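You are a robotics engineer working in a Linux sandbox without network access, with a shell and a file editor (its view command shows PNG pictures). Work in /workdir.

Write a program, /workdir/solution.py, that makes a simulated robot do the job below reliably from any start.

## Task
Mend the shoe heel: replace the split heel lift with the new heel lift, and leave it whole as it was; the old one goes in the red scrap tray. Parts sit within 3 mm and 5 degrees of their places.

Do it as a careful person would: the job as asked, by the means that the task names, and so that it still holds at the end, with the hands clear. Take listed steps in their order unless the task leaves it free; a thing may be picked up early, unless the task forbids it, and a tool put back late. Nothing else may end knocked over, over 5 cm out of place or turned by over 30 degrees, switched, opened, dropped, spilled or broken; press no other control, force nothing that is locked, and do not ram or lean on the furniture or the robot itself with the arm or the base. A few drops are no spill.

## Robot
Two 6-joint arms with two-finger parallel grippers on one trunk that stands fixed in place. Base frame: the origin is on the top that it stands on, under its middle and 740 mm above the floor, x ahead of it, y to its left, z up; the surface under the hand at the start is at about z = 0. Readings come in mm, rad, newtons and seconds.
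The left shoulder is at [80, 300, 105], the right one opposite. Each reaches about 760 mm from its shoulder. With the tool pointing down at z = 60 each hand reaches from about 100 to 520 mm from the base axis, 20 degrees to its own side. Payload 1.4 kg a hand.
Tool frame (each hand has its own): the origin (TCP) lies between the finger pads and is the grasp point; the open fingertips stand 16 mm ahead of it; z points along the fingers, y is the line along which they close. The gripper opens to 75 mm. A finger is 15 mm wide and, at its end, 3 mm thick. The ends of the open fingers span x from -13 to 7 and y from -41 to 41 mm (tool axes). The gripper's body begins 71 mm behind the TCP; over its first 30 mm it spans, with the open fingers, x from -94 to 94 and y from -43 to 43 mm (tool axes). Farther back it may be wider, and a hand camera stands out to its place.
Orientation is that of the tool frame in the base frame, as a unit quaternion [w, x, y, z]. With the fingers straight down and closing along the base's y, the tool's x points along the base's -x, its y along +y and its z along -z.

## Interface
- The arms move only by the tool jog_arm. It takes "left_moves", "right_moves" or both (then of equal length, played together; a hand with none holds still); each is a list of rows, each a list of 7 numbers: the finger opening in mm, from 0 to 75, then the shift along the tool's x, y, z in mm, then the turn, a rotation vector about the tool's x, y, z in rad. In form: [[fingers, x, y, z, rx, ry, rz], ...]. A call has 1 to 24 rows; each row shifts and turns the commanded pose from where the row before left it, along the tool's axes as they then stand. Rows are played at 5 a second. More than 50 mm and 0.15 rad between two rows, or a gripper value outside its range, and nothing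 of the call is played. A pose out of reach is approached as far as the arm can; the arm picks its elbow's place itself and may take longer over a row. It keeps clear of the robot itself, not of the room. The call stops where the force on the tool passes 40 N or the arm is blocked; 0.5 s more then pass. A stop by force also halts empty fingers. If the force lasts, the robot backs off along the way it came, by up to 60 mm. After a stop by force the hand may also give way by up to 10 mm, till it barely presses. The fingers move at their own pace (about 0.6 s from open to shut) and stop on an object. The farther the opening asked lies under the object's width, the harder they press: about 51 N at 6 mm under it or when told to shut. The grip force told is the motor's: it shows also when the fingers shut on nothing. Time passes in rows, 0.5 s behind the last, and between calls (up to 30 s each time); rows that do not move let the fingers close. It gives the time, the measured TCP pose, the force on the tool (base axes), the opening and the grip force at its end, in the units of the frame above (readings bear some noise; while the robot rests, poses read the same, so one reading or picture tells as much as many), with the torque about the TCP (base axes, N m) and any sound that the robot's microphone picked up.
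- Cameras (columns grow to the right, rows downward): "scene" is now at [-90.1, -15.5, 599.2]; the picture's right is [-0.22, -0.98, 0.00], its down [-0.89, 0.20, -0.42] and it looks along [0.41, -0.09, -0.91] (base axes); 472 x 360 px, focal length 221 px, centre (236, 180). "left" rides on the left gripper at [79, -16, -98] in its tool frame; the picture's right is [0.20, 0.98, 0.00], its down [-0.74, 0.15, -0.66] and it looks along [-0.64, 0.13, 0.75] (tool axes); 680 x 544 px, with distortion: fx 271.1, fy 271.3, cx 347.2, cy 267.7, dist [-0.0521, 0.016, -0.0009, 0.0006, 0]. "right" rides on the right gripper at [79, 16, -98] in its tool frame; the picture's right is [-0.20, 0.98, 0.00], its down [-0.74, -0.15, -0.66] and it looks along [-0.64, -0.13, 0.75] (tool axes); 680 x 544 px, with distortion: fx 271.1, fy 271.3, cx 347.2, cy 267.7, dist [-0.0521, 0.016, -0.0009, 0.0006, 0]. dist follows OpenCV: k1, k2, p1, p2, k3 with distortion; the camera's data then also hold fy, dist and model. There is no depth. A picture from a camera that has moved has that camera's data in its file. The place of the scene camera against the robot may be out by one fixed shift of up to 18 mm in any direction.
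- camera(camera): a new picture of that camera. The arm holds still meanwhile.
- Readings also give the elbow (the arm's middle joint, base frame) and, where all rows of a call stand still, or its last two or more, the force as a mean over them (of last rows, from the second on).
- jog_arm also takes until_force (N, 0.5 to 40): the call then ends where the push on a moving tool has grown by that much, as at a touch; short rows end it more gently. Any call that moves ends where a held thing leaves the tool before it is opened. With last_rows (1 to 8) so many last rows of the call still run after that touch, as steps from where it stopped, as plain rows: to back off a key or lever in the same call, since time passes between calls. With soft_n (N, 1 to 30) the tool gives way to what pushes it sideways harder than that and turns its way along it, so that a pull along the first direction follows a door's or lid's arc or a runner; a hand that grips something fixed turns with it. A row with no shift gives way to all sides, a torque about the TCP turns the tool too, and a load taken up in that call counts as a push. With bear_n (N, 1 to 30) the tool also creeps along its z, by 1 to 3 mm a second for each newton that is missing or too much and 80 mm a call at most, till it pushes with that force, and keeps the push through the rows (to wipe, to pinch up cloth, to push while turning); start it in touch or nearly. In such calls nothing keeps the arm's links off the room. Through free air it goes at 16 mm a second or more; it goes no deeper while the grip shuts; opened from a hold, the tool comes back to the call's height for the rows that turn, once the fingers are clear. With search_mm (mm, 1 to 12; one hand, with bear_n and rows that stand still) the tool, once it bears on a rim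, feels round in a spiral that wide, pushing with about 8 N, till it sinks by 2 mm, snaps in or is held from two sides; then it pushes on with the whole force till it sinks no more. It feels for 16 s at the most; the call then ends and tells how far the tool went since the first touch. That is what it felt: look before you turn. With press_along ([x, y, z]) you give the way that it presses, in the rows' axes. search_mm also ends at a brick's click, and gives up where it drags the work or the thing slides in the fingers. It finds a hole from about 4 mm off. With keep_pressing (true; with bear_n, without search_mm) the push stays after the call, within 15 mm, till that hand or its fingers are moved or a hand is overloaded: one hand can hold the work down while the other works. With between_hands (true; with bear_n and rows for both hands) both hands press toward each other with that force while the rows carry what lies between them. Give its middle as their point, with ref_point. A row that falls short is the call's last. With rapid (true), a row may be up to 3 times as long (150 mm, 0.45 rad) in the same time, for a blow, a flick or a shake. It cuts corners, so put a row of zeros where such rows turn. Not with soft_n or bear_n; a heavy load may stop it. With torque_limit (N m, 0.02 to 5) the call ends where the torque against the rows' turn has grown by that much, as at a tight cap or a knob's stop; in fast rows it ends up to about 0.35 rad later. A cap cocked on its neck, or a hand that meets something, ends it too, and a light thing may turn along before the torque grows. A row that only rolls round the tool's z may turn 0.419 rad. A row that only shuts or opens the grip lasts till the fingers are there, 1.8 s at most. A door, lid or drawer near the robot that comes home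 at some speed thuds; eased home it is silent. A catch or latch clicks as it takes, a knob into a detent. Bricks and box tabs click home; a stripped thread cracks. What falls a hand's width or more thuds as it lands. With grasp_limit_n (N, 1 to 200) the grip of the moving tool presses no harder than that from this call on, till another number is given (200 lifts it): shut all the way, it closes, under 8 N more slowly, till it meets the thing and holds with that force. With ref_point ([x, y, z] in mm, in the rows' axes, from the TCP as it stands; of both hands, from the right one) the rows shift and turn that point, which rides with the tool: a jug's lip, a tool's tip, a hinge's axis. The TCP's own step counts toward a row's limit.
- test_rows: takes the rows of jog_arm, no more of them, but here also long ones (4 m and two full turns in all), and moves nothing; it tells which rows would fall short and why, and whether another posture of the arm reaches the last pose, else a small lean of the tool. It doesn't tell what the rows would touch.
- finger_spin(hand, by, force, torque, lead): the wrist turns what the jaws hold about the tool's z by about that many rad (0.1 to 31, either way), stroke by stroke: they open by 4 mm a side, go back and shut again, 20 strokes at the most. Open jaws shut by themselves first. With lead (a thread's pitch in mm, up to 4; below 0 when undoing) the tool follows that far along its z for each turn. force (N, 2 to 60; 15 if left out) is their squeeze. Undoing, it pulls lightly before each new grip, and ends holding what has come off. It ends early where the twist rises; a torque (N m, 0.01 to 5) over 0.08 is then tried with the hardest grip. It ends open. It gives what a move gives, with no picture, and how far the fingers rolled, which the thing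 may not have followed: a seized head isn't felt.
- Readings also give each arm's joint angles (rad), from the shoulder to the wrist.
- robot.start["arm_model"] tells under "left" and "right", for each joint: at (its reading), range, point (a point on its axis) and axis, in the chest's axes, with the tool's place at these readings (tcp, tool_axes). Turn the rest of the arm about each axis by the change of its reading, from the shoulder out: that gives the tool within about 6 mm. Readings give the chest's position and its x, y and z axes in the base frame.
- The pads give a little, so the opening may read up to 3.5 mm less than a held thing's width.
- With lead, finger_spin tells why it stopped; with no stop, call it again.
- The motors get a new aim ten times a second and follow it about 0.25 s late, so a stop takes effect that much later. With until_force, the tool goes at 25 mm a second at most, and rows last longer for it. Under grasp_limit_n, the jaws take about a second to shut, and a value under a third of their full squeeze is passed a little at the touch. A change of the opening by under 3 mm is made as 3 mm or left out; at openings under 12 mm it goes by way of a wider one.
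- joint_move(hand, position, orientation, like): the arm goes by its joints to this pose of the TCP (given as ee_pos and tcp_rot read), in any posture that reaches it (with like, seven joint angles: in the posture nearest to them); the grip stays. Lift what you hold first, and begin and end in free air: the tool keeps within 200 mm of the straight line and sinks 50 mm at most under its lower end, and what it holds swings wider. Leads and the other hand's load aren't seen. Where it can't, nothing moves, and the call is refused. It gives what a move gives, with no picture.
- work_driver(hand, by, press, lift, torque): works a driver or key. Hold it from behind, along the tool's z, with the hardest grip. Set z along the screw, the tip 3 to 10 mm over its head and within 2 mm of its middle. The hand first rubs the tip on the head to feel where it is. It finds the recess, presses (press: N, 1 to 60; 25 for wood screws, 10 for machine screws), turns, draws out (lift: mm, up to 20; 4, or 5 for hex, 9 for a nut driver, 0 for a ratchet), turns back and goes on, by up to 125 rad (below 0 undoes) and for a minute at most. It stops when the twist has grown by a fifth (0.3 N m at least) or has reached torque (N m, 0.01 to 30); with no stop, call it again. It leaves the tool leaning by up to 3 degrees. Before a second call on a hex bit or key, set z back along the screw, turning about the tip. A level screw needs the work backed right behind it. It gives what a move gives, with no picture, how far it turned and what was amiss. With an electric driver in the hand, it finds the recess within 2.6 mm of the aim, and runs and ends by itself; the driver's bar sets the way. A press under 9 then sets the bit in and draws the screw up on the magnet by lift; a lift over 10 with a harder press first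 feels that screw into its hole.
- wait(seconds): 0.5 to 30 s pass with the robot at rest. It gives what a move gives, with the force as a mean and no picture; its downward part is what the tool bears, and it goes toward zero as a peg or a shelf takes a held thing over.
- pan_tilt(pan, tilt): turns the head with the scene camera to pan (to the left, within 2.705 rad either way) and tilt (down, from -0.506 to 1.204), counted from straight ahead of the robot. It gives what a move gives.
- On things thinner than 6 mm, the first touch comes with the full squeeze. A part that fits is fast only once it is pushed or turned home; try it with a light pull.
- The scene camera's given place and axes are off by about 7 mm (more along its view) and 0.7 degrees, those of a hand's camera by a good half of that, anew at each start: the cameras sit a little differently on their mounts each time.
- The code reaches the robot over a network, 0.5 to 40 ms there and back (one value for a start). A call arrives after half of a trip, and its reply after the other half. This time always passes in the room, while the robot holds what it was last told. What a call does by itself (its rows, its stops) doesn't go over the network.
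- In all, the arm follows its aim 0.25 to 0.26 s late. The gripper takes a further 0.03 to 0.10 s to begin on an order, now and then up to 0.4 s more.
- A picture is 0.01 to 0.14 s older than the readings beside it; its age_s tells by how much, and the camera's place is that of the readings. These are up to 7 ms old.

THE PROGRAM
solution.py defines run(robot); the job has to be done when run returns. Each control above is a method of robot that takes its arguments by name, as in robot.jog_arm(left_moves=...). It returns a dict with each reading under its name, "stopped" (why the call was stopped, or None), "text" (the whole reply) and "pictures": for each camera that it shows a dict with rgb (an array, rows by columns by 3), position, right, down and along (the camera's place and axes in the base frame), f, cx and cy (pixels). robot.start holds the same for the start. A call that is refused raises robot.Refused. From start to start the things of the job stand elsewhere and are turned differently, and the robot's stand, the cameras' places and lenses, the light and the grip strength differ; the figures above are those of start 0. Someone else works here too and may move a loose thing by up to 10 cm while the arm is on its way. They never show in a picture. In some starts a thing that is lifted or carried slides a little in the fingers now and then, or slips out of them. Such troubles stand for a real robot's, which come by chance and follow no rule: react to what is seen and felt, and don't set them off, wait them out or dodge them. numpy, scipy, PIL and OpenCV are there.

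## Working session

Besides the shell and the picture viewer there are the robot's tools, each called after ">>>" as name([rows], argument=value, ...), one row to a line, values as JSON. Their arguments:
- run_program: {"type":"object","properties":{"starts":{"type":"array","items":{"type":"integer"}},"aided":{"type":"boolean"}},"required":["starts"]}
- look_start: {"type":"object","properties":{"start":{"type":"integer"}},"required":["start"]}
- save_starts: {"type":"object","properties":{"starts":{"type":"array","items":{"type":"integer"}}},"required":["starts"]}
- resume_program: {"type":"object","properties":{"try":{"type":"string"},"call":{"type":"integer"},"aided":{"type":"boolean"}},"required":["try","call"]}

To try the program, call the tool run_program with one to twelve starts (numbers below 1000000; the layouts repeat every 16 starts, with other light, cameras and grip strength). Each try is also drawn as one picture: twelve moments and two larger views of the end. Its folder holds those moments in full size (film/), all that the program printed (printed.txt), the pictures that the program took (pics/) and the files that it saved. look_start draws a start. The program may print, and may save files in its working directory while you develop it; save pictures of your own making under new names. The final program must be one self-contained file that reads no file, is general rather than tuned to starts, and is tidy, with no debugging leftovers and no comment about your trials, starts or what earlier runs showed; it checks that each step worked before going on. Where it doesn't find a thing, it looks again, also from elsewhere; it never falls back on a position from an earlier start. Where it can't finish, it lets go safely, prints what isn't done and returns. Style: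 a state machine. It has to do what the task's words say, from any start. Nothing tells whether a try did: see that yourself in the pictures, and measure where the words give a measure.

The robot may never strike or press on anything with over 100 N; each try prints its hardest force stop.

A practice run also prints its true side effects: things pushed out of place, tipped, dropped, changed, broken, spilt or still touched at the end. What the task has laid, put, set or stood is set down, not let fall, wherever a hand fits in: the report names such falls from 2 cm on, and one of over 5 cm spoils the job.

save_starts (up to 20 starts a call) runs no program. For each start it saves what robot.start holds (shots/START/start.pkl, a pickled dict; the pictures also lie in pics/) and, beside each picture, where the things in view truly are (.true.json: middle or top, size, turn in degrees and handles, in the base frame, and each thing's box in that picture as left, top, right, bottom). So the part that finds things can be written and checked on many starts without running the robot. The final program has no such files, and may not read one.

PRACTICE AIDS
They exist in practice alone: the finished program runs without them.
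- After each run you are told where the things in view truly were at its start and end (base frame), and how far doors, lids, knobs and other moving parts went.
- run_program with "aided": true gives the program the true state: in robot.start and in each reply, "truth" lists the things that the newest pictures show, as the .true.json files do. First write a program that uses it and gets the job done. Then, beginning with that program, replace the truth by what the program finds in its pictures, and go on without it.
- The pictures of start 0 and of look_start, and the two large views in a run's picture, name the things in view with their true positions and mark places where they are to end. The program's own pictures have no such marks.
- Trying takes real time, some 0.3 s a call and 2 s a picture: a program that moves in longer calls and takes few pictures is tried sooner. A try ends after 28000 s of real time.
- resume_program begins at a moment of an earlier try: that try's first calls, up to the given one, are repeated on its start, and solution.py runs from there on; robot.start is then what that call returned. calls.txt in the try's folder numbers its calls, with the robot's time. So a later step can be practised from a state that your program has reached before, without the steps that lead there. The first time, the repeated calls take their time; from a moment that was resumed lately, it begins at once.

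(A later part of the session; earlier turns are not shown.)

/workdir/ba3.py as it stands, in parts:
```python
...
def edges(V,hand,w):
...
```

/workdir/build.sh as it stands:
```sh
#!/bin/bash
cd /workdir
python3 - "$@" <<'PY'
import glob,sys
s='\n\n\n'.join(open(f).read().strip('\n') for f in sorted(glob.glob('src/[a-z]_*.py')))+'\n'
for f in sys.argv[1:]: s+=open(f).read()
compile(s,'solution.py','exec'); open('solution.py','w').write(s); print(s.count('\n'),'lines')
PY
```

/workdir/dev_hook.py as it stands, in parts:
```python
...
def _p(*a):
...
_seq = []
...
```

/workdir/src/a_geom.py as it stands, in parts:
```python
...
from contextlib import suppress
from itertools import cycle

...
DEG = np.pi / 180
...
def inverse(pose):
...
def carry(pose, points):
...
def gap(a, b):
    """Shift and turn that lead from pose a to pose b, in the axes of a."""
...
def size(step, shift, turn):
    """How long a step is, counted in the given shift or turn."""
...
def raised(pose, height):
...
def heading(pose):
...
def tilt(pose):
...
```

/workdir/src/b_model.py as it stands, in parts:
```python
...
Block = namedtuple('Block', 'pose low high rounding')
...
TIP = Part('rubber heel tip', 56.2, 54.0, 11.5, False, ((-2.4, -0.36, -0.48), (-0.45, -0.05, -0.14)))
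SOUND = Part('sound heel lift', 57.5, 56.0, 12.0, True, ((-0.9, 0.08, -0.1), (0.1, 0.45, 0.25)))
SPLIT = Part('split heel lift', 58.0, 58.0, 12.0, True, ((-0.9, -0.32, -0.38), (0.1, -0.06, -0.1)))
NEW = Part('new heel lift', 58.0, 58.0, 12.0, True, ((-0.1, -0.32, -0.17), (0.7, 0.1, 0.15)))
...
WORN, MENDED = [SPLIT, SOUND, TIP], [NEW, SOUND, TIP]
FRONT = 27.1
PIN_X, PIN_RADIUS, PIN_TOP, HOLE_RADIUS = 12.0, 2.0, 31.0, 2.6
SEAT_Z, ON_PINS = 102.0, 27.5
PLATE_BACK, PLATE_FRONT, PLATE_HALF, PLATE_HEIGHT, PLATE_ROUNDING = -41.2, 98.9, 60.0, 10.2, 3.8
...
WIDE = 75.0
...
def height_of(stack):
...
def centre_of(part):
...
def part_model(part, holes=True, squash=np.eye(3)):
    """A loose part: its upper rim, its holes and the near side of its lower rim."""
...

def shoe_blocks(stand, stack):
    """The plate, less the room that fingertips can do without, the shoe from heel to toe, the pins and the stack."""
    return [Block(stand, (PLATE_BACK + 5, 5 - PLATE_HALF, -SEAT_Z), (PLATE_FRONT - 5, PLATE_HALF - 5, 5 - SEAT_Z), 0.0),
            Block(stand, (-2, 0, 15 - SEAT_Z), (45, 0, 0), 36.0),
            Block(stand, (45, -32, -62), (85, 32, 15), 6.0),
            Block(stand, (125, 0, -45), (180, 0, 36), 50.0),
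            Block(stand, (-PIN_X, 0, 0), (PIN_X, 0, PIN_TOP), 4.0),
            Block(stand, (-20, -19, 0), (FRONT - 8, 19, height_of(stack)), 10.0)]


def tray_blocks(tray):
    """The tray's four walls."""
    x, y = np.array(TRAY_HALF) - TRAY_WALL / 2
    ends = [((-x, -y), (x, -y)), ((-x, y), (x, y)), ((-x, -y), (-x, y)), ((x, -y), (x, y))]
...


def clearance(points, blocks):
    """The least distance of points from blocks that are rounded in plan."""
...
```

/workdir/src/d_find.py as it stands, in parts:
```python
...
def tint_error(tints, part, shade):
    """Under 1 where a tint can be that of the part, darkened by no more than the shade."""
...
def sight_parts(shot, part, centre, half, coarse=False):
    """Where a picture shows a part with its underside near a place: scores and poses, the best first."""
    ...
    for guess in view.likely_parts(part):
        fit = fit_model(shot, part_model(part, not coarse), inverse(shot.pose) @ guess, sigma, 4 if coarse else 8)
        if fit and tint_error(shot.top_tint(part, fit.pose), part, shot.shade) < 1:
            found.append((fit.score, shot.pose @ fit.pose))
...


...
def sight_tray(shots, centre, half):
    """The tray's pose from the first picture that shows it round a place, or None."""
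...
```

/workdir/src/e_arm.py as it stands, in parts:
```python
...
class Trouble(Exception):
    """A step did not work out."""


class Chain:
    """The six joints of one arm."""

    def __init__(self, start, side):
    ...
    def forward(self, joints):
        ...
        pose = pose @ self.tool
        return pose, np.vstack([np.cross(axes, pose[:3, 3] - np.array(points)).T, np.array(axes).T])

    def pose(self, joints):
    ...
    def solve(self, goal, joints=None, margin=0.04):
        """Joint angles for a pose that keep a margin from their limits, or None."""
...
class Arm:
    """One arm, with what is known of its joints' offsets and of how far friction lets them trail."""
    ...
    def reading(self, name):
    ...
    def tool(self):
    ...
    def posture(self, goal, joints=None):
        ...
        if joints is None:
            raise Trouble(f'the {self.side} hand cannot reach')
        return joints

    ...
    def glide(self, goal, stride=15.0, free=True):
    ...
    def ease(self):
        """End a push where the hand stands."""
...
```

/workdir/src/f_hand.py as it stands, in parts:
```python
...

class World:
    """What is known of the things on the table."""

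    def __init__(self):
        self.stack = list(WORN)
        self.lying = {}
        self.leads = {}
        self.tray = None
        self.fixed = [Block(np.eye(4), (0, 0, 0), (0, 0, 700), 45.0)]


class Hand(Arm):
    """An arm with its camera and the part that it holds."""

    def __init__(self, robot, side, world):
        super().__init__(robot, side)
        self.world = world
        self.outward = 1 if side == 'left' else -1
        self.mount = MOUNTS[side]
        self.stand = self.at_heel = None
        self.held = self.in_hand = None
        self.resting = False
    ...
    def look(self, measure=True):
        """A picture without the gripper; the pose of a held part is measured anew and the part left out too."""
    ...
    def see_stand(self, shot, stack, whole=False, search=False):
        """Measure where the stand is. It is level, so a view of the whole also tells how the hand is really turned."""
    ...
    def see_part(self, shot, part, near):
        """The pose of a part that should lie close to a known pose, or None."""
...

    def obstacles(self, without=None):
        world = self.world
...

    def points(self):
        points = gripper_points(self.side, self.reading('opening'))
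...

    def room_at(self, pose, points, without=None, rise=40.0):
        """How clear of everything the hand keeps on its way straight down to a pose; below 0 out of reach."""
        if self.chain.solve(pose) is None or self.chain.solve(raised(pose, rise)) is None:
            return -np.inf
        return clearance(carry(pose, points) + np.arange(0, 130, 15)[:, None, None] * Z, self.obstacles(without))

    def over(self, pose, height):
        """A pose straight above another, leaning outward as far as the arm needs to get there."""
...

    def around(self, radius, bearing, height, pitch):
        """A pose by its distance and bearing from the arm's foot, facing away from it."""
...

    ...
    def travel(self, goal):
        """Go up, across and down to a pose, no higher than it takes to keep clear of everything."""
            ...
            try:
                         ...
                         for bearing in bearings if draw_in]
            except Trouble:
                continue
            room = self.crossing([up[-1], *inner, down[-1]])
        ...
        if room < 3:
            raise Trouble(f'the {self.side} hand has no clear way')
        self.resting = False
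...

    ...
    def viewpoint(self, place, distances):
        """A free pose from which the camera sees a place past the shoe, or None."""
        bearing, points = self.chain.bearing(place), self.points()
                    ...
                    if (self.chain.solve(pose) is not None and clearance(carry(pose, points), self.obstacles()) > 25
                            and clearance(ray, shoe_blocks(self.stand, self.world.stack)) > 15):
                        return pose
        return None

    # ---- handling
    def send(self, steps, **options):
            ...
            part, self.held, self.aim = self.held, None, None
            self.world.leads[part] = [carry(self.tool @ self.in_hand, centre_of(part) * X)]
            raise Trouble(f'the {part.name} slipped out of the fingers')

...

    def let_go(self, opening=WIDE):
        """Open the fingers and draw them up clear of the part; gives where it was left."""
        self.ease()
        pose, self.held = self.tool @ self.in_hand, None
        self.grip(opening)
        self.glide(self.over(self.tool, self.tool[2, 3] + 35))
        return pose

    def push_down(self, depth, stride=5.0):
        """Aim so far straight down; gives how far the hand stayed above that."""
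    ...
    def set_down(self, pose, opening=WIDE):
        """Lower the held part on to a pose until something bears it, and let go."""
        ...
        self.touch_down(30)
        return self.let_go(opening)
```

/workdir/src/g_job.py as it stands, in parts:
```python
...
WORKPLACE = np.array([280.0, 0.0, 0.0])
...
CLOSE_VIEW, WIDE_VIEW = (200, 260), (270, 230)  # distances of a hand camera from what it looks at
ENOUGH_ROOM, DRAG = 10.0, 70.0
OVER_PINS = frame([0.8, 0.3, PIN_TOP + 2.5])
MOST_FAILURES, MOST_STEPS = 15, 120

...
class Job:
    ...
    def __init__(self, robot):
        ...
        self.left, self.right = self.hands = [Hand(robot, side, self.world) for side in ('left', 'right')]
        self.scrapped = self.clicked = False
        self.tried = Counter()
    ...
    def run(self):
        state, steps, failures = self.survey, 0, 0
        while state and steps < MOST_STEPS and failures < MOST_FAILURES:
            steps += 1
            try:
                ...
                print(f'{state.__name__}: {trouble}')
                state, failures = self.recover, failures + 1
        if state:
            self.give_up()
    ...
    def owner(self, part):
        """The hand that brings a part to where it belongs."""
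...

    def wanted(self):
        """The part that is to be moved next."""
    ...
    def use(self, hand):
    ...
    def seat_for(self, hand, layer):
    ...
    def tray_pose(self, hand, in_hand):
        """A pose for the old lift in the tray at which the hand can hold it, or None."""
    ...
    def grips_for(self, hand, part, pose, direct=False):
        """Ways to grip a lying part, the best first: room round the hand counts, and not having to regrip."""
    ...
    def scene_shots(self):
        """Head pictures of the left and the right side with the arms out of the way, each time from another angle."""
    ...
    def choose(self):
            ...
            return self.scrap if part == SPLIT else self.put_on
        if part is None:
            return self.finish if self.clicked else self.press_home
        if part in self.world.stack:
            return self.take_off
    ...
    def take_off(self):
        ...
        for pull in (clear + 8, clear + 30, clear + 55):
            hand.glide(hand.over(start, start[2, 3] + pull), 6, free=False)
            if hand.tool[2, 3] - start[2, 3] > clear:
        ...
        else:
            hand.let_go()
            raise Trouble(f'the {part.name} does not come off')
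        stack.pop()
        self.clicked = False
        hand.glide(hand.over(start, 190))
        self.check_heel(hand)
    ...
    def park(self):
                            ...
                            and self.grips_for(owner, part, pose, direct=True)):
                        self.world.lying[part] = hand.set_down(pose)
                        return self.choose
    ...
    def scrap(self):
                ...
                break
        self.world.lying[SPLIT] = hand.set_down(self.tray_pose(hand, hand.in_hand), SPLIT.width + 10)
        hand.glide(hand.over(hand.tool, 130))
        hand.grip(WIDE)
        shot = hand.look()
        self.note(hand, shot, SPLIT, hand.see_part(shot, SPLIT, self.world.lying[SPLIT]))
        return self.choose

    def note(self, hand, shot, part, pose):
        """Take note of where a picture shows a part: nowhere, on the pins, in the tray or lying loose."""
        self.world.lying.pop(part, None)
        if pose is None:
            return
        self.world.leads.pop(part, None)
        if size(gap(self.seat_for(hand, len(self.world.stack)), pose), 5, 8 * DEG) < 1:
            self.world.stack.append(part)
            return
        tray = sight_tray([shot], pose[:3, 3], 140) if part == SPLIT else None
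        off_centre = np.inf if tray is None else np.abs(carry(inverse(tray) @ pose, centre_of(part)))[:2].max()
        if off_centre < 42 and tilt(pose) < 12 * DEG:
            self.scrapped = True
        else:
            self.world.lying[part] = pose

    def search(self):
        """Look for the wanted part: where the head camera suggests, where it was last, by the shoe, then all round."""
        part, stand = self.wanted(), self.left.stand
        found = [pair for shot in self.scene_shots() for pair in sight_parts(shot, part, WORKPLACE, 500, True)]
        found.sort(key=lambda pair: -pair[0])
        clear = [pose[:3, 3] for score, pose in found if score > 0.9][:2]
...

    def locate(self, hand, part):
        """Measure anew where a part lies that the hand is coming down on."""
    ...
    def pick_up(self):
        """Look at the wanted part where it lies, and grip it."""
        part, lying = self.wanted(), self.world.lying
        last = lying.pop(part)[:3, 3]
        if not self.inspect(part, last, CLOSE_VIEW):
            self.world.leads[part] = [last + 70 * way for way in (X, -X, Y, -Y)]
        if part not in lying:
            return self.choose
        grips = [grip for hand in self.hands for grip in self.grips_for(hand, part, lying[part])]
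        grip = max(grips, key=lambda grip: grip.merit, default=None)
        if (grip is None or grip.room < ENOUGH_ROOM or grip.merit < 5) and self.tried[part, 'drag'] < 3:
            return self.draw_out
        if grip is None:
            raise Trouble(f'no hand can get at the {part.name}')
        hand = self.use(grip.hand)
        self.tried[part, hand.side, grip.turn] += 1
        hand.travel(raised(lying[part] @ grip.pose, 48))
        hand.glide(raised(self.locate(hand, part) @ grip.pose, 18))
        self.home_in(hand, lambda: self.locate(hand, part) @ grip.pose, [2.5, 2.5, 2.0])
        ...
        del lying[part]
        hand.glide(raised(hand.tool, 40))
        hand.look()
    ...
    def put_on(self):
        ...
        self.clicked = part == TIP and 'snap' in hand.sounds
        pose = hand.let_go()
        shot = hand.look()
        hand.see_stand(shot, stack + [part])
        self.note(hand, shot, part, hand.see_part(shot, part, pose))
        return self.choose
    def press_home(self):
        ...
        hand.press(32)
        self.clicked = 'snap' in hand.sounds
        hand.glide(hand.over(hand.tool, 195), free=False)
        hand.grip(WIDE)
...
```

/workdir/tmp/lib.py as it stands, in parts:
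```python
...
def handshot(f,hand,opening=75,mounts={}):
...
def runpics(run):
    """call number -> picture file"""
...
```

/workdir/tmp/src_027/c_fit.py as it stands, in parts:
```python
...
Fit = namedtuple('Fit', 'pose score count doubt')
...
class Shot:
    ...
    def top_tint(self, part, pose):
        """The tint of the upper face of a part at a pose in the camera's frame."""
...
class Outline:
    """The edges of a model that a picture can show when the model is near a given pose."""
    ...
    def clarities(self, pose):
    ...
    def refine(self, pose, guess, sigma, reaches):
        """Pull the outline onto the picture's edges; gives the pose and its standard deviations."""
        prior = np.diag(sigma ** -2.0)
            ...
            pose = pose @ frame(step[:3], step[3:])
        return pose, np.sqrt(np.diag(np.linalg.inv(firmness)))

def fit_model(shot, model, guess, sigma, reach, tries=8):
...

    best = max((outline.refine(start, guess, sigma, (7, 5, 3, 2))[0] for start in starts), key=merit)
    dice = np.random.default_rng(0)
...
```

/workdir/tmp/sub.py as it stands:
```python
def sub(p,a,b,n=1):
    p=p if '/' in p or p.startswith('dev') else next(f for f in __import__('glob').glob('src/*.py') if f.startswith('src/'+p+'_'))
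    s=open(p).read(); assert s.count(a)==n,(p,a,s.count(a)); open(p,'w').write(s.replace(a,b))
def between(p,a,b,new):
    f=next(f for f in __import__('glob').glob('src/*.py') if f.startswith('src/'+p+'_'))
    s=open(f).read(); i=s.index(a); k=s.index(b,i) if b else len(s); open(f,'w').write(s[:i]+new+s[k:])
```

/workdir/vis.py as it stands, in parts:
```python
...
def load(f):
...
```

```bash
cd /workdir && cat > tmp/t.py <<'E'
exec(open('tmp/lib.py').read())
import re
PARTS={'new':NEW,'sound':SOUND,'rubber':TIP,'split':SPLIT}
def holes(s,part,pose):
    o=Outline(s,part_model(part),inverse(s.pose)@pose); c=o.clarities(inverse(s.pose)@pose); h=o.steps.any(axis=1)
    return round(float(c[h].mean()),2) if h.any() else -1
for f in sorted(glob.glob('runs/02[678]*/log.txt')+glob.glob('runs/030*/log.txt')):
    run=f.split('/')[1]; P=runpics(run); cam=None;k=0;res=[]
    for l in open(f):
        m=re.match(r'\s+#(\d+) camera (\w+)',l)
        if m: cam=(int(m[1]),m[2])
        m=re.match(r'\s+inspect (new) .*?\[([^]]*)\] True (.*)',l)
        if m and len(re.findall(r'0\.9\d/',m[3]))>1:
            s=handshot(P[cam[0]],cam[1]); s.shade=1.0
            print(run,cam,[(round(sc,2),p[:3,3].round(),round(heading(p)/DEG),holes(s,NEW,p)) for sc,p in sight_parts(s,NEW,np.array(m[2].split(),float),170) if sc>.7]) if 0 else None
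            fo=[(round(float(sc),2),p[:3,3].round(),round(heading(p)/DEG),holes(s,NEW,p)) for sc,p in sight_parts(s,NEW,np.array(m[2].split(),float),170) if sc>.85]
            if len(fo)>1: print(run,cam,fo)
        m=re.match(r'\s+part (new|sound) .*?array\(\[([^]]*)\]',l)
        if m and run.startswith('030'):
            place=np.array(m[2].split(','),float)
            if place[2]>90:
                s=handshot(P[cam[0]],cam[1]); s.shade=1.0; part=PARTS[m[1]]
                res.append([(m[1],round(float(sc),2),holes(s,part,p)) for sc,p in sight_parts(s,part,place,170)[:1]])
    if res: print(run,res)
E
time python3 - < tmp/t.py
```

```text
030_start50 [[('new', 0.91, 0.91)], [('sound', 0.93, 0.83)]]
030_start53 [[('new', 0.89, 0.93)], [('sound', 0.91, 0.83)]]
030_start54 [[('new', 0.89, 0.92)], [('sound', 0.93, 0.82)]]
030_start55 [[('new', 0.89, 0.95)], [('sound', 0.93, 0.88)]]
030_start56 [[('new', 0.94, 0.92)], [('sound', 0.95, 0.84)]]
030_start58 [[('new', 0.89, 0.88)], [('sound', 0.96, 0.91)]]
030_start59 [[('new', 0.88, 0.9)]]
030_start60 [[('new', 0.87, 0.87)], [('sound', 0.96, 0.95)]]
030_start61 [[('new', 0.88, 0.9)], [('sound', 0.94, 0.86)]]
030_start66 [[('new', 0.91, 0.94)], [('sound', 0.95, 0.85)]]
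030_start67 [[('new', 0.9, 0.93)], [('sound', 0.96, 0.95)]]
030_start76 [[('new', 0.84, 0.85)], [('sound', 0.94, 0.86)]]
real	0m11.390s
user	0m10.277s
sys	0m0.212s
```

```bash
cd /workdir && grep -n "doubt" src/*.py | grep -v e_arm; grep -h "heard" runs/02[678]*/log.txt runs/030*/log.txt | sed -E "s/^ *#[0-9]+ ([0-9.]+ )?(\w+).*'heard': '([^']*)'.*/\2 \3/" | sort | uniq -c; cat > tmp/t.py <<'E'
exec(open('tmp/lib.py').read())
import re
for f in sorted(glob.glob('runs/02[678]*/log.txt')+glob.glob('runs/030*/log.txt')):
    run=f.split('/')[1]; P=runpics(run); cam=None;k=0;res=[]
    for l in open(f):
        m=re.match(r'\s+#(\d+) camera (\w+)',l)
        if m: cam=(int(m[1]),m[2])
        m=re.match(r'\s+inspect (new) .*?\[([^]]*)\] True (.*)',l)
        if m:
            s=handshot(P[cam[0]],cam[1]); s.shade=1.0
            fo=[(round(float(sc),2),p[:3,3].round(),round(heading(p)/DEG)) for sc,p in sight_parts(s,NEW,np.array(m[2].split(),float),170) if sc>.77]
            if len(fo)>1: print(run,cam,fo)
E
python3 - < tmp/t.py
```

```text
src/c_fit.py:3:Fit = namedtuple('Fit', 'pose score count doubt')
src/c_fit.py:187:    pose, doubt = outline.refine(best, guess, sigma, (2, 1.5, 1.5))
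src/c_fit.py:189:    return Fit(pose, clear.mean(), len(clear), doubt)
     40 jog_arm pop
     39 jog_arm snap
      3 jog_arm thud
026_start4 (88, 'left') [(0.98, array([184., 150.,   2.]), -144), (0.78, array([329., 300.,   3.]), 179)]
027_start18 (87, 'left') [(0.98, array([193., 193.,  -6.]), 157), (0.81, array([280., 225.,   1.]), -77)]
028_start36 (94, 'left') [(0.94, array([184., 146.,   9.]), -144), (0.8, array([327., 212.,   8.]), -90)]
030_start56 (90, 'left') [(0.98, array([173., 218.,   3.]), 112), (0.98, array([173., 218.,   2.]), 112)]
030_start67 (93, 'left') [(0.98, array([189., 150.,  -2.]), -6), (0.82, array([279., 223.,  10.]), -89)]
```

```bash
cd /workdir && cat > tmp/t.py <<'E'
exec(open('tmp/sub.py').read())
# fits: how clear the marks (holes) are
sub('c',"Fit = namedtuple('Fit', 'pose score count doubt')","# A fit's score is the mean clarity of its edges; marks is that of the edges with a known colour step alone.\nFit = namedtuple('Fit', 'pose score count marks')")
sub('c','''    pose, doubt = outline.refine(best, guess, sigma, (2, 1.5, 1.5))
    clear = outline.clarities(pose)
    return Fit(pose, clear.mean(), len(clear), doubt)''','''    pose = outline.refine(best, guess, sigma, (2, 1.5, 1.5))
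    clear, marked = outline.clarities(pose), outline.steps.any(axis=1)
    return Fit(pose, clear.mean(), len(clear), clear[marked].mean() if marked.any() else 1.0)''')
sub('c','(7, 5, 3, 2))[0]','(7, 5, 3, 2))',2)
sub('c','''Pull the outline onto the picture's edges; gives the pose and its standard deviations.''','''Pull the outline onto the picture's edges.''')
sub('c','return pose, np.sqrt(np.diag(np.linalg.inv(firmness)))','return pose')
sub('d','if fit and tint_error(shot.top_tint(part, fit.pose), part, shot.shade) < 1:','if fit and fit.marks > 0.68 and tint_error(shot.top_tint(part, fit.pose), part, shot.shade) < 1:')

# the shoe and the heel as separate obstacles
between('b','def shoe_blocks','def tray_blocks','''def shoe_blocks(stand):
    """The plate, less the room that fingertips can do without, and the shoe from heel to toe."""
    return [Block(stand, (PLATE_BACK + 5, 5 - PLATE_HALF, -SEAT_Z), (PLATE_FRONT - 5, PLATE_HALF - 5, 5 - SEAT_Z), 0.0),
            Block(stand, (-2, 0, 15 - SEAT_Z), (45, 0, 0), 36.0),
            Block(stand, (45, -32, -62), (85, 32, 15), 6.0),
            Block(stand, (125, 0, -45), (180, 0, 36), 50.0)]


def heel_blocks(stand, stack):
    """The pins and the stack."""
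    return [Block(stand, (-PIN_X, 0, 0), (PIN_X, 0, PIN_TOP - 3), 4.0),
            Block(stand, (-20, -19, 0), (FRONT - 8, 19, height_of(stack)), 10.0)]


''')
sub('e','''    """A step did not work out."""
''','''    """A step did not work out."""


class NoWay(Trouble):
    """A move cannot be made, and nothing has moved."""
''')
sub('e',"raise Trouble(f'the {self.side} hand cannot reach')","raise NoWay(f'the {self.side} hand cannot reach')")
sub('f',"raise Trouble(f'the {self.side} hand cannot reach')","raise NoWay(f'the {self.side} hand cannot reach')")
sub('f',"raise Trouble(f'the {self.side} hand has no clear way')","raise NoWay(f'the {self.side} hand has no clear way')")
sub('f',"            except Trouble:\n","            except NoWay:\n")
between('f','class World','class Hand','''class World:
    """What is known of the things on the table."""

    def __init__(self):
        self.stack = list(WORN)
        self.lying = {}  # loose parts and their poses
        self.lost = {}  # parts that are not where they should be, and where they were last
        self.tray = None
        self.fixed = [Block(np.eye(4), (0, 0, 0), (0, 0, 700), 45.0)]

    def on_shoe(self, part):
        return part in self.lying and self.lying[part][2, 3] > SEAT_Z / 2

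    def covers(self, upper, lower):
        if upper not in self.lying or lower not in self.lying:
            return False
        shift = carry(self.lying[upper], centre_of(upper)) - carry(self.lying[lower], centre_of(lower))
        return np.linalg.norm(shift[:2]) < 52 and shift[2] > 3


''')
between('f','    def obstacles','    def points','''    def obstacles(self, goal=None):
        """What the hand keeps clear of, but for a part that it goes for and what that part lies on."""
        world = self.world
        blocks = world.fixed + [Block(pose, (0, 0, 0), (0, 0, part.height), 36.0) for part, pose in world.lying.items()
                                if part != goal and not world.covers(goal, part)]
        if self.stand is not None:
            blocks += tray_blocks(world.tray) + heel_blocks(self.stand, world.stack)
            blocks += [] if world.on_shoe(goal) else shoe_blocks(self.stand)
        return blocks

''')
sub('f','''    def room_at(self, pose, points, without=None, rise=40.0):
        """How clear of everything the hand keeps on its way straight down to a pose; below 0 out of reach."""
        if self.chain.solve(pose) is None or self.chain.solve(raised(pose, rise)) is None:
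            return -np.inf
        return clearance(carry(pose, points) + np.arange(0, 130, 15)[:, None, None] * Z, self.obstacles(without))
''','''    def room_at(self, pose, points, goal=None):
        """How clear of everything the hand keeps on its way straight down to a pose; below 0 out of reach."""
        if self.chain.solve(pose) is None or self.chain.solve(raised(pose, 40)) is None:
            return -np.inf
        return clearance(carry(pose, points) + np.arange(0, 130, 15)[:, None, None] * Z, self.obstacles(goal))
''')
sub('f','''"""A free pose from which the camera sees a place past the shoe, or None."""''','''"""A free pose from which the camera sees a place past the shoe."""''')
sub('f','''clearance(ray, shoe_blocks(self.stand, self.world.stack)) > 15):
                        return pose
        return None
''','''clearance(ray, shoe_blocks(self.stand)) > 15):
                        return pose
        raise NoWay(f'the {self.side} camera cannot see the place')
''')
sub('f','''            self.world.leads[part] = [carry(self.tool @ self.in_hand, centre_of(part) * X)]
''','''            self.world.stack = [other for other in self.world.stack if other != part]
            self.world.lost[part] = carry(self.tool @ self.in_hand, centre_of(part) * X)
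''')

between('g','    def wanted','    def use','''    def due(self):
        """The part whose turn it is."""
        stack = self.world.stack
        if stack != MENDED[:len(stack)]:
            return stack[-1]
        if not self.scrapped:
            return SPLIT
        return MENDED[len(stack)] if len(stack) < len(MENDED) else None

    def wanted(self):
        """The part to deal with now: one that is lost, one that has fallen in the way, or the one that is due."""
        world, due = self.world, self.due()
        in_the_way = [part for part in world.lying if world.on_shoe(part) or world.covers(part, due)]
        return [*world.lost, *in_the_way, due][0]

''')
sub('g','''        if part is None:
            return self.finish if self.clicked else self.press_home
''','''        if part is None:
            return self.finish if self.clicked else self.take_off if self.pressed else self.press_home
''')
sub('g','self.scrapped = self.clicked = False','self.scrapped = self.pressed = self.clicked = False')
sub('g','''        stack.pop()
        self.clicked = False
''','''        stack.pop()
        self.pressed = self.clicked = False
''')
sub('g','''        self.clicked = 'snap' in hand.sounds
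        hand.glide(hand.over(hand.tool, 195), free=False)''','''        self.pressed, self.clicked = True, 'snap' in hand.sounds
        hand.glide(hand.over(hand.tool, 195), free=False)''')
sub('g','self.world.leads.pop(part, None)','self.world.lost.pop(part, None)')
between('g','    def search','    def locate','''    def leads(self, part):
        """Places to look for a part, and from how far: where it was last, where the head sees it, then all round."""
        stand, last = self.left.stand, self.world.lost.get(part)
        upon = carry(stand, [[0, 0, PIN_TOP - 6], [0, 0, height_of(self.world.stack)], [75, 0, 0], [150, 0, 25]])
        beside = carry(raised(stand, -SEAT_Z), [[20, 90, 0], [-70, 70, 0], [140, 90, 0], [20, -90, 0], [-90, 0, 0]])
        if last is not None:
            yield from ((place, CLOSE_VIEW) for place in upon if np.linalg.norm((place - last)[:2]) < 60)
            yield last * (X + Y), CLOSE_VIEW
        found = [pair for shot in self.scene_shots() for pair in sight_parts(shot, part, WORKPLACE, 500, True)]
        found.sort(key=lambda pair: -pair[0])
        clear = [pose[:3, 3] for score, pose in found if score > 0.9][:2]
        vague = [pose[:3, 3] for score, pose in found if 0.75 < score <= 0.9][:3]
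        near = [] if last is None else [last * (X + Y) + 90 * way for way in (X, -X, Y, -Y)]
        yield from ((place, CLOSE_VIEW) for place in (*clear, *near, *beside, *vague, *upon))
        for hand in sorted(self.hands, key=lambda hand: hand is not self.owner(part)):
            for radius, bearing in product((220, 380), (-60, -20, 20, 60, 100)):
                yield hand.around(radius, hand.outward * bearing * DEG, 0, 0)[:3, 3], WIDE_VIEW

    def search(self):
        """Look for the wanted part until a hand's camera shows it."""
        part, seen = self.wanted(), []
        for place, distances in self.leads(part):
            if all(np.linalg.norm((place - other) / [40, 40, 10]) > 1 for other in seen):
                if self.inspect(part, place, distances):
                    return self.choose
                seen.append(place)
        raise Trouble(f'the {part.name} is nowhere to be seen')

    def inspect(self, part, place, distances):
        """Look for a part round a place with the handier camera; tells whether it is there."""
        def detour(hand):
            return np.linalg.norm(place - hand.chain.foot) - 150 * (hand is self.owner(part))

        for hand in sorted(self.hands, key=detour):
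            with suppress(NoWay):
                viewpoint = hand.viewpoint(place, distances)
                self.use(hand).travel(viewpoint)
                shot = hand.look()
                hand.see_stand(shot, self.world.stack, whole=True)
                found = [pose for score, pose in sight_parts(shot, part, place, 170) if score > 0.78]
                if found:
                    self.note(hand, shot, part, found[0])
                return bool(found)
        return False

''')
sub('a','from itertools import cycle','from itertools import cycle, product')
between('g','    def note','    def leads','''    def note(self, hand, shot, part, pose):
        """Take note of where a picture shows a part: on the pins, in the tray or lying loose."""
        self.world.lost.pop(part, None)
        tray = sight_tray([shot], pose[:3, 3], 140) if part == SPLIT else None
        off_centre = np.inf if tray is None else np.abs(carry(inverse(tray) @ pose, centre_of(part)))[:2].max()
        if size(gap(self.seat_for(hand, len(self.world.stack)), pose), 4, 7 * DEG) < 1:
            self.world.stack.append(part)
        elif off_centre < 42 and tilt(pose) < 12 * DEG:
            self.scrapped = True
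        else:
            self.world.lying[part] = pose

    def confirm(self, hand, shot, part, pose):
        """Check that a part lies where the hand has left it; if not, it is lost."""
        self.world.lost[part] = pose[:3, 3]
        seen = hand.see_part(shot, part, pose)
        if seen is None:
            raise Trouble(f'the {part.name} is not where it was put')
        self.note(hand, shot, part, seen)

''')
sub('g','''        self.world.lying[SPLIT] = hand.set_down(self.tray_pose(hand, hand.in_hand), SPLIT.width + 10)
        hand.glide(hand.over(hand.tool, 130))
        hand.grip(WIDE)
        shot = hand.look()
        self.note(hand, shot, SPLIT, hand.see_part(shot, SPLIT, self.world.lying[SPLIT]))
''','''        pose = hand.set_down(self.tray_pose(hand, hand.in_hand), SPLIT.width + 10)
        hand.glide(hand.over(hand.tool, 130))
        hand.grip(WIDE)
        self.confirm(hand, hand.look(), SPLIT, pose)
''')
sub('g','self.note(hand, shot, part, hand.see_part(shot, part, pose))','self.confirm(hand, shot, part, pose)')
between('g','        part, lying = self.wanted(), self.world.lying\n        last =','        hand.glide(raised(self.locate','''        part, lying = self.wanted(), self.world.lying
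        last = self.world.lost[part] = lying.pop(part)[:3, 3]
        if not self.inspect(part, last, CLOSE_VIEW) or part not in lying:
            return self.choose
        grips = [grip for hand in self.hands for grip in self.grips_for(hand, part, lying[part])]
        grip = max(grips, key=lambda grip: grip.merit, default=None)
        cramped = grip is None or grip.room < ENOUGH_ROOM or grip.merit < 5
        if cramped and not self.world.on_shoe(part) and self.tried[part, 'drag'] < 3:
            return self.draw_out
        if grip is None:
            raise Trouble(f'no hand can get at the {part.name}')
        hand = self.use(grip.hand)
        self.tried[part, hand.side, grip.turn] += 1
        hand.travel(hand.above(lying[part] @ grip.pose, 48))
''')
sub('f','''    def around(self''','''    def above(self, pose, rise):
        return self.over(pose, pose[2, 3] + rise)

    def around(self''')
sub('f','self.glide(self.over(self.tool, self.tool[2, 3] + 35))','self.glide(self.above(self.tool, 35))')
sub('g','hand.glide(hand.over(start, start[2, 3] + pull), 6, free=False)','hand.glide(hand.above(start, pull), 6, free=False)')
sub('g','hand.glide(raised(hand.tool, 40))','hand.glide(hand.above(hand.tool, 40))')
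sub('g','''        state, steps, failures = self.survey, 0, 0
        while state and steps < MOST_STEPS and failures < MOST_FAILURES:
''','''        state, steps, failures = self.survey, 0, Counter()
        while state and steps < MOST_STEPS and max(failures.values(), default=0) < MOST_REPEATS:
''')
sub('g','''                state, failures = self.recover, failures + 1
''','''                failures[str(trouble)] += 1
                state = self.recover
''')
sub('g','MOST_FAILURES, MOST_STEPS = 15, 120','MOST_REPEATS, MOST_STEPS = 5, 120  # of one and the same failure, and of steps in all')
E
python3 - < tmp/t.py; grep -n "leads\|MOST_F\|without" src/*.py; ./build.sh dev_hook.py
```

```text
src/b_model.py:177:    """The plate, less the room that fingertips can do without, and the shoe from heel to toe."""
src/f_hand.py:50:        """A picture without the gripper; the pose of a held part is measured anew and the part left out too."""
src/g_job.py:284:    def leads(self, part):
src/g_job.py:305:        for place, distances in self.leads(part):
1657 lines
```

```bash
cd /workdir && cat > tmp/t.py <<'E'
exec(open('tmp/sub.py').read())
between('f','    def let_go','    def push_down','''    def let_go(self, opening=WIDE):
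        """Open the fingers and draw them up clear of the part."""
        self.ease()
        self.world.lying[self.held], self.held = self.tool @ self.in_hand, None
        self.grip(opening)
        self.glide(self.above(self.tool, 35))

''')
sub('f','        return self.let_go(opening)','        self.let_go(opening)')
sub('g','''            hand.let_go()
            raise Trouble(f'the {part.name} does not come off')''','''            raise Trouble(f'the {part.name} does not come off')''')
sub('g','self.world.lying[part] = hand.set_down(pose)','hand.set_down(pose)')
sub('g','pose = hand.set_down(self.tray_pose','hand.set_down(self.tray_pose')
sub('g','hand.look(), SPLIT, pose)','hand.look(), SPLIT)')
sub('g','        pose = hand.let_go()\n','        hand.let_go()\n')
sub('g','self.confirm(hand, shot, part, pose)','self.confirm(hand, shot, part)')
sub('g','''    def confirm(self, hand, shot, part, pose):
        """Check that a part lies where the hand has left it; if not, it is lost."""
        self.world.lost[part] = pose[:3, 3]
        seen = hand.see_part(shot, part, pose)
''','''    def confirm(self, hand, shot, part):
        """Check that a part lies where the hand has left it; if not, it is lost."""
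        seen = hand.see_part(shot, part, self.world.doubt(part))
''')
sub('g','''        last = self.world.lost[part] = lying.pop(part)[:3, 3]
        if not self.inspect(part, last, CLOSE_VIEW) or''','''        if not self.inspect(part, self.world.doubt(part)[:3, 3], CLOSE_VIEW) or''')
sub('f','''    def on_shoe''','''    def doubt(self, part):
        """Count a lying part as lost until it is seen again; gives its last pose."""
        self.lost[part] = self.lying[part][:3, 3]
        return self.lying.pop(part)

    def on_shoe''')
E
python3 - < tmp/t.py; cat > tmp/drop_hook.py <<'E'

_send0 = Arm.send; _drop = {'rng': None, 'left': 4, 'rate': 0.012}
def _send(self, steps, **options):
    if _drop['rng'] is None: _drop['rng'] = np.random.default_rng(int(np.asarray(self.robot.start['pictures']['scene']['rgb'], np.int64).sum()) + self.robot.n)
    rng = _drop['rng']; moving = [k for k, s in enumerate(steps) if np.abs(s[:3]).sum() > 3]
    if self.held and not options and _drop['left'] and moving and self.held not in self.world.stack and self.tool[2, 3] > 45 and rng.random() < _drop['rate'] * len(moving):
        k = int(rng.choice(moving)); _drop['left'] -= 1
        rows = [[0.0 if i < k else 66.0, *map(float, s)] for i, s in enumerate(list(steps[:k + 2]))] + [[66.0] + [0.0] * 6] * 2
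        self.reply = self.robot.jog_arm(**{f'{self.side}_moves': rows[:24]})
        self.reply = self.robot.jog_arm(**{f'{self.side}_moves': [[0.0] * 7] * 5})
        self.aim = None
        t = self.robot.r.camera(camera='scene').get('truth', []) + self.robot.r.camera(camera=self.side).get('truth', []); self.robot.n += 2
        t = [(np.round(x['centre']).tolist(), round(x['yaw']), x.get('tilt')) for x in t if x['name'] == self.held.name and 'centre' in x][:1]
        _p('   DROP', self.held.name, self.tool[:3, 3], t); _seq.append(f'[DROP {self.tool[:3, 3].round()} -> {t}]')
        if self.reading('opening') > 20: raise Trouble('caught again')
        return
    _send0(self, steps, **options)
Arm.send = _send
E
./build.sh dev_hook.py tmp/drop_hook.py; python3 -c "
import json;print(json.load(open('shots/5/pics/000_scene.true.json')))" | cut -c1-700
```

```text
1676 lines
{'time_s': 0.0, 'things': [{'name': 'new heel lift', 'centre': [246.0, 182.0, 16.0], 'size': [58.0, 58.0, 12.0], 'yaw': 16.0, 'tilt': 17, 'foot_top_z': [1.0, 31.0], 'box': [134, 154, 158, 174]}, {'name': 'sound heel lift', 'centre': [150.0, 21.0, 120.0], 'size': [57.0, 56.0, 12.0], 'yaw': -90.0, 'tilt': 0, 'foot_top_z': [114.0, 126.0], 'box': [190, 161, 217, 181]}, {'name': 'rubber heel tip', 'centre': [150.0, 20.0, 132.0], 'size': [56.0, 54.0, 11.0], 'yaw': -90.0, 'tilt': 0, 'foot_top_z': [127.0, 138.0], 'box': [190, 153, 217, 179]}, {'name': 'split heel lift', 'centre': [150.0, 21.0, 108.0], 'size': [58.0, 58.0, 12.0], 'yaw': -90.0, 'tilt': 0, 'foot_top_z': [102.0, 114.0], 'box': [191, 175
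```

>>> run_program(starts=[96,97,98,100,101,105], aided=true)

```text
start 96: the program ran to its end; ended at 293 s after 219 calls; force stops 0; side effects: none; picture: runs/031_start96/film.png
truly, at the start (base frame, mm): new heel lift middle [407.0, 247.0, 6.0], turned 49.0 degrees; sound heel lift middle [250.0, 71.0, 120.0], turned -90.0 degrees; rubber heel tip middle [250.0, 70.0, 132.0], turned -90.0 degrees; split heel lift middle [250.0, 71.0, 108.0], turned -90.0 degrees; red scrap tray top [320.0, -300.0, 4.0], turned -90.0 degrees; red scrap tray middle [320.0, -300.0, 15.0], turned -90.0 degrees; narrow heel lift middle [312.0, 350.0, 22.0], turned 0.0 degrees; lift board middle [310.0, 300.0, 8.0], turned -90.0 degrees; leaflet middle [608.0, 265.0, 133.0], turned -88.0 degrees; mended loafer middle [578.0, -387.0, 44.0], turned -82.0 degrees; mended loafer middle [682.0, -373.0, 44.0], turned -82.0 degrees
truly, at the end (base frame, mm): new heel lift middle [249.0, 71.0, 108.0], turned -90.0 degrees; sound heel lift middle [250.0, 70.0, 120.0], turned -90.0 degrees; rubber heel tip middle [250.0, 70.0, 132.0], turned -90.0 degrees; split heel lift middle [324.0, -307.0, 10.0], turned 178.0 degrees; red scrap tray top [320.0, -300.0, 4.0], turned -90.0 degrees; narrow heel lift middle [312.0, 350.0, 22.0], turned 0.0 degrees
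pick_up: the sound heel lift slipped out of the fingers
The heel is mended and the split lift lies in the tray.
survey:rubber#0 take_off:rubber#10 park:rubber#26 take_off:sound#35 park:sound#49 take_off:split#58 scrap:split#83 pick_up:new#96 put_on:new#109 pick_up:sound#126! recover:sound#137 search:sound#140 pick_up:sound#142 put_on:sound#157 pick_up:rubber#170 put_on:rubber#182 press_home:#200 finish:#215

start 97: the program ran to its end; ended at 1225 s after 629 calls; force stops 0; side effects: none; picture: runs/031_start97/film.png
truly, at the start (base frame, mm): new heel lift middle [216.0, 308.0, 6.0], turned 168.0 degrees; sound heel lift middle [250.0, 171.0, 120.0], turned -90.0 degrees; rubber heel tip middle [250.0, 170.0, 132.0], turned -90.0 degrees; split heel lift middle [250.0, 171.0, 108.0], turned -90.0 degrees; red scrap tray top [320.0, -200.0, 4.0], turned -90.0 degrees; red scrap tray middle [320.0, -200.0, 15.0], turned -90.0 degrees; mended loafer middle [578.0, -287.0, 44.0], turned -82.0 degrees; lift board middle [310.0, 400.0, 8.0], turned -90.0 degrees; narrow heel lift middle [312.0, 450.0, 22.0], turned 0.0 degrees; leaflet middle [520.0, 474.0, 133.0], turned -99.0 degrees; mended loafer middle [682.0, -273.0, 44.0], turned -82.0 degrees
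truly, at the end (base frame, mm): new heel lift middle [250.0, 171.0, 108.0], turned -89.0 degrees; sound heel lift middle [250.0, 171.0, 120.0], turned -90.0 degrees; rubber heel tip middle [402.0, 445.0, 27.0], turned 86.0 degrees; split heel lift middle [335.0, -199.0, 10.0], turned -161.0 degrees; red scrap tray top [320.0, -200.0, 4.0], turned -90.0 degrees; narrow heel lift middle [312.0, 450.0, 22.0], turned 0.0 degrees; lift board middle [310.0, 400.0, 8.0], turned -90.0 degrees
park: the rubber heel tip slipped out of the fingers
search: the left hand stopped: out of reach
pick_up: the rubber heel tip is not where it was
pick_up: the rubber heel tip is not where it was
pick_up: the rubber heel tip is not where it was
pick_up: the rubber heel tip is not where it was
pick_up: the rubber heel tip is not where it was
Not done: put the rubber heel tip on; press the tip home; check the mended heel.
survey:rubber#0 take_off:rubber#10 park:rubber#22! recover:rubber#23 search:rubber#26 take_off:sound#81 park:sound#95 take_off:split#104 scrap:split#128 pick_up:new#142 park:new#154 pick_up:new#164 put_on:new#177 pick_up:sound#197 put_on:sound#209 pick_up:rubber#227 search:rubber#229 pick_up:rubber#252 search:rubber#256 pick_up:rubber#279 search:rubber#279 pick_up:rubber#302 search:rubber#304 pick_up:rubber#319 search:rubber#321 pick_up:rubber#336 search:rubber#338 pick_up:rubber#374 search:rubber#376 pick_up:rubber#389 search:rubber#394 pick_up:rubber#440 search:rubber#442! recover:rubber#475 search:rubber#478 pick_up:rubber#496 search:rubber#501 pick_up:rubber#571! recover:rubber#575 pick_up:rubber#578 search:rubber#580 pick_up:rubber#582! recover:rubber#588 pick_up:rubber#591 search:rubber#593 pick_up:rubber#602! recover:rubber#606 pick_up:rubber#609! recover:rubber#613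 pick_up:rubber#616! recover:rubber#622 recover:rubber#625

start 98: the program ran to its end; ended at 454 s after 332 calls; force stops 0; side effects: none; picture: runs/031_start98/film.png
truly, at the start (base frame, mm): new heel lift middle [195.0, 198.0, 6.0], turned 155.0 degrees; sound heel lift middle [250.0, 71.0, 120.0], turned -90.0 degrees; rubber heel tip middle [250.0, 70.0, 132.0], turned -90.0 degrees; split heel lift middle [250.0, 71.0, 108.0], turned -90.0 degrees; red scrap tray top [320.0, -300.0, 4.0], turned -90.0 degrees; red scrap tray middle [320.0, -300.0, 15.0], turned -90.0 degrees; narrow heel lift middle [312.0, 350.0, 22.0], turned 0.0 degrees; lift board middle [310.0, 300.0, 8.0], turned -90.0 degrees; leaflet middle [607.0, 388.0, 133.0], turned -104.0 degrees; mended loafer middle [578.0, -387.0, 44.0], turned -82.0 degrees; mended loafer middle [682.0, -373.0, 44.0], turned -82.0 degrees
truly, at the end (base frame, mm): new heel lift middle [249.0, 71.0, 108.0], turned -90.0 degrees; sound heel lift middle [251.0, 71.0, 120.0], turned -90.0 degrees; rubber heel tip middle [250.0, 70.0, 132.0], turned -90.0 degrees; split heel lift middle [317.0, -303.0, 10.0], turned 179.0 degrees; red scrap tray top [320.0, -300.0, 4.0], turned -90.0 degrees; narrow heel lift middle [312.0, 350.0, 22.0], turned 0.0 degrees
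park: the new heel lift slipped out of the fingers
put_on: the new heel lift slipped out of the fingers
park: the new heel lift slipped out of the fingers
put_on: the new heel lift slipped out of the fingers
The heel is mended and the split lift lies in the tray.
survey:rubber#0 take_off:rubber#10 park:rubber#22 take_off:sound#31 park:sound#43 take_off:split#52 scrap:split#75 pick_up:new#88 park:new#100 [DROP [198. 199.  85.] -> [([195.0, 199.0, 6.0], 156, 0)]]! recover:new#104 search:new#107 pick_up:new#109 park:new#120 pick_up:new#129 put_on:new#140 [DROP [258.  72. 170.] -> []]! recover:new#148 search:new#151 pick_up:new#157 search:new#159 pick_up:new#169 park:new#182 [DROP [ 66. 596.  31.] -> [([80.0, 625.0, 6.0], 174, 180)]]! recover:new#191 search:new#194 pick_up:new#196 put_on:new#207 [DROP [307. 481. 127.] -> [([282.0, 494.0, 12.0], 108, 168)]]! recover:new#211 search:new#214 pick_up:new#216 put_on:new#229 pick_up:sound#249 put_on:sound#261 pick_up:rubber#280 put_on:rubber#292 press_home:#314 finish:#328

start 100: the program ran to its end; ended at 326 s after 246 calls; force stops 0; side effects: heel split was dropped, not set down; picture: runs/031_start100/film.png
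truly, at the start (base frame, mm): new heel lift middle [184.0, 164.0, 6.0], turned -144.0 degrees; sound heel lift middle [250.0, 71.0, 120.0], turned -90.0 degrees; rubber heel tip middle [250.0, 70.0, 132.0], turned -90.0 degrees; split heel lift middle [250.0, 71.0, 108.0], turned -90.0 degrees; red scrap tray top [320.0, -300.0, 4.0], turned -90.0 degrees; red scrap tray middle [320.0, -300.0, 15.0], turned -90.0 degrees; narrow heel lift middle [312.0, 350.0, 22.0], turned 0.0 degrees; lift board middle [310.0, 300.0, 8.0], turned -90.0 degrees; leaflet middle [585.0, 238.0, 133.0], turned -94.0 degrees; mended loafer middle [578.0, -387.0, 44.0], turned -82.0 degrees; mended loafer middle [682.0, -373.0, 44.0], turned -82.0 degrees
truly, at the end (base frame, mm): 
take_off: the rubber heel tip slipped out of the fingers
pick_up: the rubber heel tip slipped out of the fingers
scrap: the split heel lift slipped out of the fingers
pick_up: the sound heel lift slipped out of the fingers
put_on: the sound heel lift slipped out of the fingers
put_on: the sound heel lift slipped out of the fingers
park: the left hand has no clear way
park: the left hand has no clear way
park: the left hand has no clear way
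park: the left hand has no clear way
park: the left hand has no clear way
Not done: put the sound heel lift on; put the rubber heel tip on; press the tip home; check the mended heel.
survey:rubber#0 take_off:rubber#10! recover:rubber#21 search:rubber#24 pick_up:rubber#26 [DROP [255.  64. 176.] -> [([263.0, 66.0, 135.0], -89, 12)]]! recover:rubber#41 search:rubber#44 pick_up:rubber#46 park:rubber#57 take_off:sound#67 park:sound#79 take_off:split#89 scrap:split#112 [DROP [ 301. -292.  169.] -> []]! recover:split#116 search:split#119 pick_up:new#121 put_on:new#136 pick_up:sound#155! recover:sound#167 search:sound#170 pick_up:sound#172 put_on:sound#185 [DROP [335. 186. 168.] -> []]! recover:sound#189 search:sound#192 pick_up:sound#194 put_on:sound#205 [DROP [265.  79. 186.] -> []]! recover:sound#209 search:sound#212 pick_up:sound#218 park:sound#229! recover:sound#229 park:sound#231! recover:sound#231 park:sound#233! recover:sound#233 park:sound#235! recover:sound#235 park:sound#237! recover:sound#237 park:sound#239! recover:sound#243

start 101: the program ran to its end; ended at 405 s after 300 calls; force stops 0; side effects: none; picture: runs/031_start101/film.png
truly, at the start (base frame, mm): new heel lift middle [246.0, 182.0, 16.0], turned 16.0 degrees; sound heel lift middle [150.0, 21.0, 120.0], turned -90.0 degrees; rubber heel tip middle [150.0, 20.0, 132.0], turned -90.0 degrees; split heel lift middle [150.0, 21.0, 108.0], turned -90.0 degrees; red scrap tray top [220.0, -350.0, 4.0], turned -90.0 degrees; narrow heel lift middle [196.0, 294.0, 22.0], turned 6.0 degrees; lift board middle [199.0, 245.0, 8.0], turned -84.0 degrees; leaflet middle [475.0, 347.0, 133.0], turned -96.0 degrees; mended loafer middle [478.0, -437.0, 44.0], turned -82.0 degrees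; red scrap tray middle [220.0, -350.0, 15.0], turned -90.0 degrees; mended loafer middle [582.0, -423.0, 44.0], turned -82.0 degrees
truly, at the end (base frame, mm): 
park: the rubber heel tip slipped out of the fingers
put_on: the sound heel lift slipped out of the fingers
put_on: the sound heel lift slipped out of the fingers
put_on: the sound heel lift slipped out of the fingers
The heel is mended and the split lift lies in the tray.
survey:rubber#0 take_off:rubber#10 park:rubber#22 [DROP [166.  33. 187.] -> [([169.0, 19.0, 134.0], -64, 12)]]! recover:rubber#26 search:rubber#29 pick_up:rubber#31 park:rubber#45 take_off:sound#55 park:sound#68 take_off:split#78 scrap:split#94 search:new#109 pick_up:new#116 put_on:new#127 pick_up:sound#142 put_on:sound#156 [DROP [283. 566. 217.] -> [([296.0, 553.0, 6.0], 49, 0)]]! recover:sound#160 search:sound#163 pick_up:sound#165 put_on:sound#178 [DROP [367. 255. 190.] -> [([316.0, 366.0, 6.0], 130, 0)]]! recover:sound#182 search:sound#185 pick_up:sound#187 put_on:sound#198 [DROP [251. 121. 155.] -> []]! recover:sound#202 search:sound#205 pick_up:sound#207 park:sound#218 pick_up:sound#228 put_on:sound#239 pick_up:rubber#255 put_on:rubber#267 press_home:#283 finish:#296

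start 105: the program ran to its end; ended at 638 s after 452 calls; force stops 0; side effects: heel other was pushed out of place; heel split was dropped, not set down; picture: runs/031_start105/film.png
truly, at the start (base frame, mm): new heel lift middle [215.0, 220.0, 6.0], turned -91.0 degrees; sound heel lift middle [250.0, 21.0, 120.0], turned -90.0 degrees; rubber heel tip middle [250.0, 20.0, 132.0], turned -90.0 degrees; split heel lift middle [250.0, 21.0, 108.0], turned -90.0 degrees; red scrap tray top [320.0, -350.0, 4.0], turned -90.0 degrees; narrow heel lift middle [312.0, 300.0, 22.0], turned 0.0 degrees; lift board middle [310.0, 250.0, 8.0], turned -90.0 degrees; red scrap tray middle [320.0, -350.0, 15.0], turned -90.0 degrees; leaflet middle [635.0, 338.0, 133.0], turned -87.0 degrees; mended loafer middle [578.0, -437.0, 44.0], turned -82.0 degrees; mended loafer middle [682.0, -423.0, 44.0], turned -82.0 degrees
truly, at the end (base frame, mm): new heel lift middle [215.0, 220.0, 6.0], turned -91.0 degrees; sound heel lift middle [177.0, 563.0, 6.0], turned 65.0 degrees; rubber heel tip middle [271.0, 535.0, 6.0], turned 48.0 degrees; split heel lift middle [464.0, -59.0, 6.0], turned 70.0 degrees; red scrap tray top [320.0, -350.0, 4.0], turned -90.0 degrees; red scrap tray middle [320.0, -350.0, 15.0], turned -90.0 degrees
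park: the rubber heel tip slipped out of the fingers
scrap: the split heel lift slipped out of the fingers
pick_up: the split heel lift is not where it was
pick_up: the split heel lift is not where it was
pick_up: the split heel lift is not where it was
pick_up: the split heel lift is not where it was
pick_up: the left hand stopped: out of reach
search: the left hand has no clear way
search: the left hand has no clear way
search: the left hand has no clear way
search: the left hand has no clear way
search: the left hand has no clear way
Not done: lay the split lift in the tray; put the new heel lift on; put the sound heel lift on; put the rubber heel tip on; press the tip home; check the mended heel.
survey:rubber#0 take_off:rubber#10 park:rubber#24 [DROP [347. 396. 189.] -> [([314.0, 314.0, 22.0], -110, 180)]]! recover:rubber#28 search:rubber#31 take_off:sound#33 park:sound#44 take_off:split#53 scrap:split#74 [DROP [298. -71. 190.] -> [([464.0, -59.0, 6.0], 70, 0)]]! recover:split#78 search:split#81 pick_up:rubber#97 park:rubber#112 pick_up:split#122 search:split#124 pick_up:rubber#138 park:rubber#151 pick_up:split#160 search:split#162 pick_up:split#172 search:split#175 pick_up:split#187! recover:split#194 pick_up:split#197 search:split#199 pick_up:rubber#215 park:rubber#228 pick_up:split#237! recover:split#243 pick_up:split#246 search:split#248 pick_up:split#264 search:split#266 pick_up:split#268 search:split#270 pick_up:split#280 search:split#282 pick_up:split#291 search:split#293 pick_up:split#311! recover:split#315 pick_up:split#318 search:split#320 pick_up:split#398! recover:split#408 pick_up:split#411! recover:split#431 pick_up:split#434 search:split#434! recover:split#434 search:split#437! recover:split#437 search:split#440! recover:split#440 search:split#443! recover:split#443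 search:split#446! recover:split#446 recover:split#449
```

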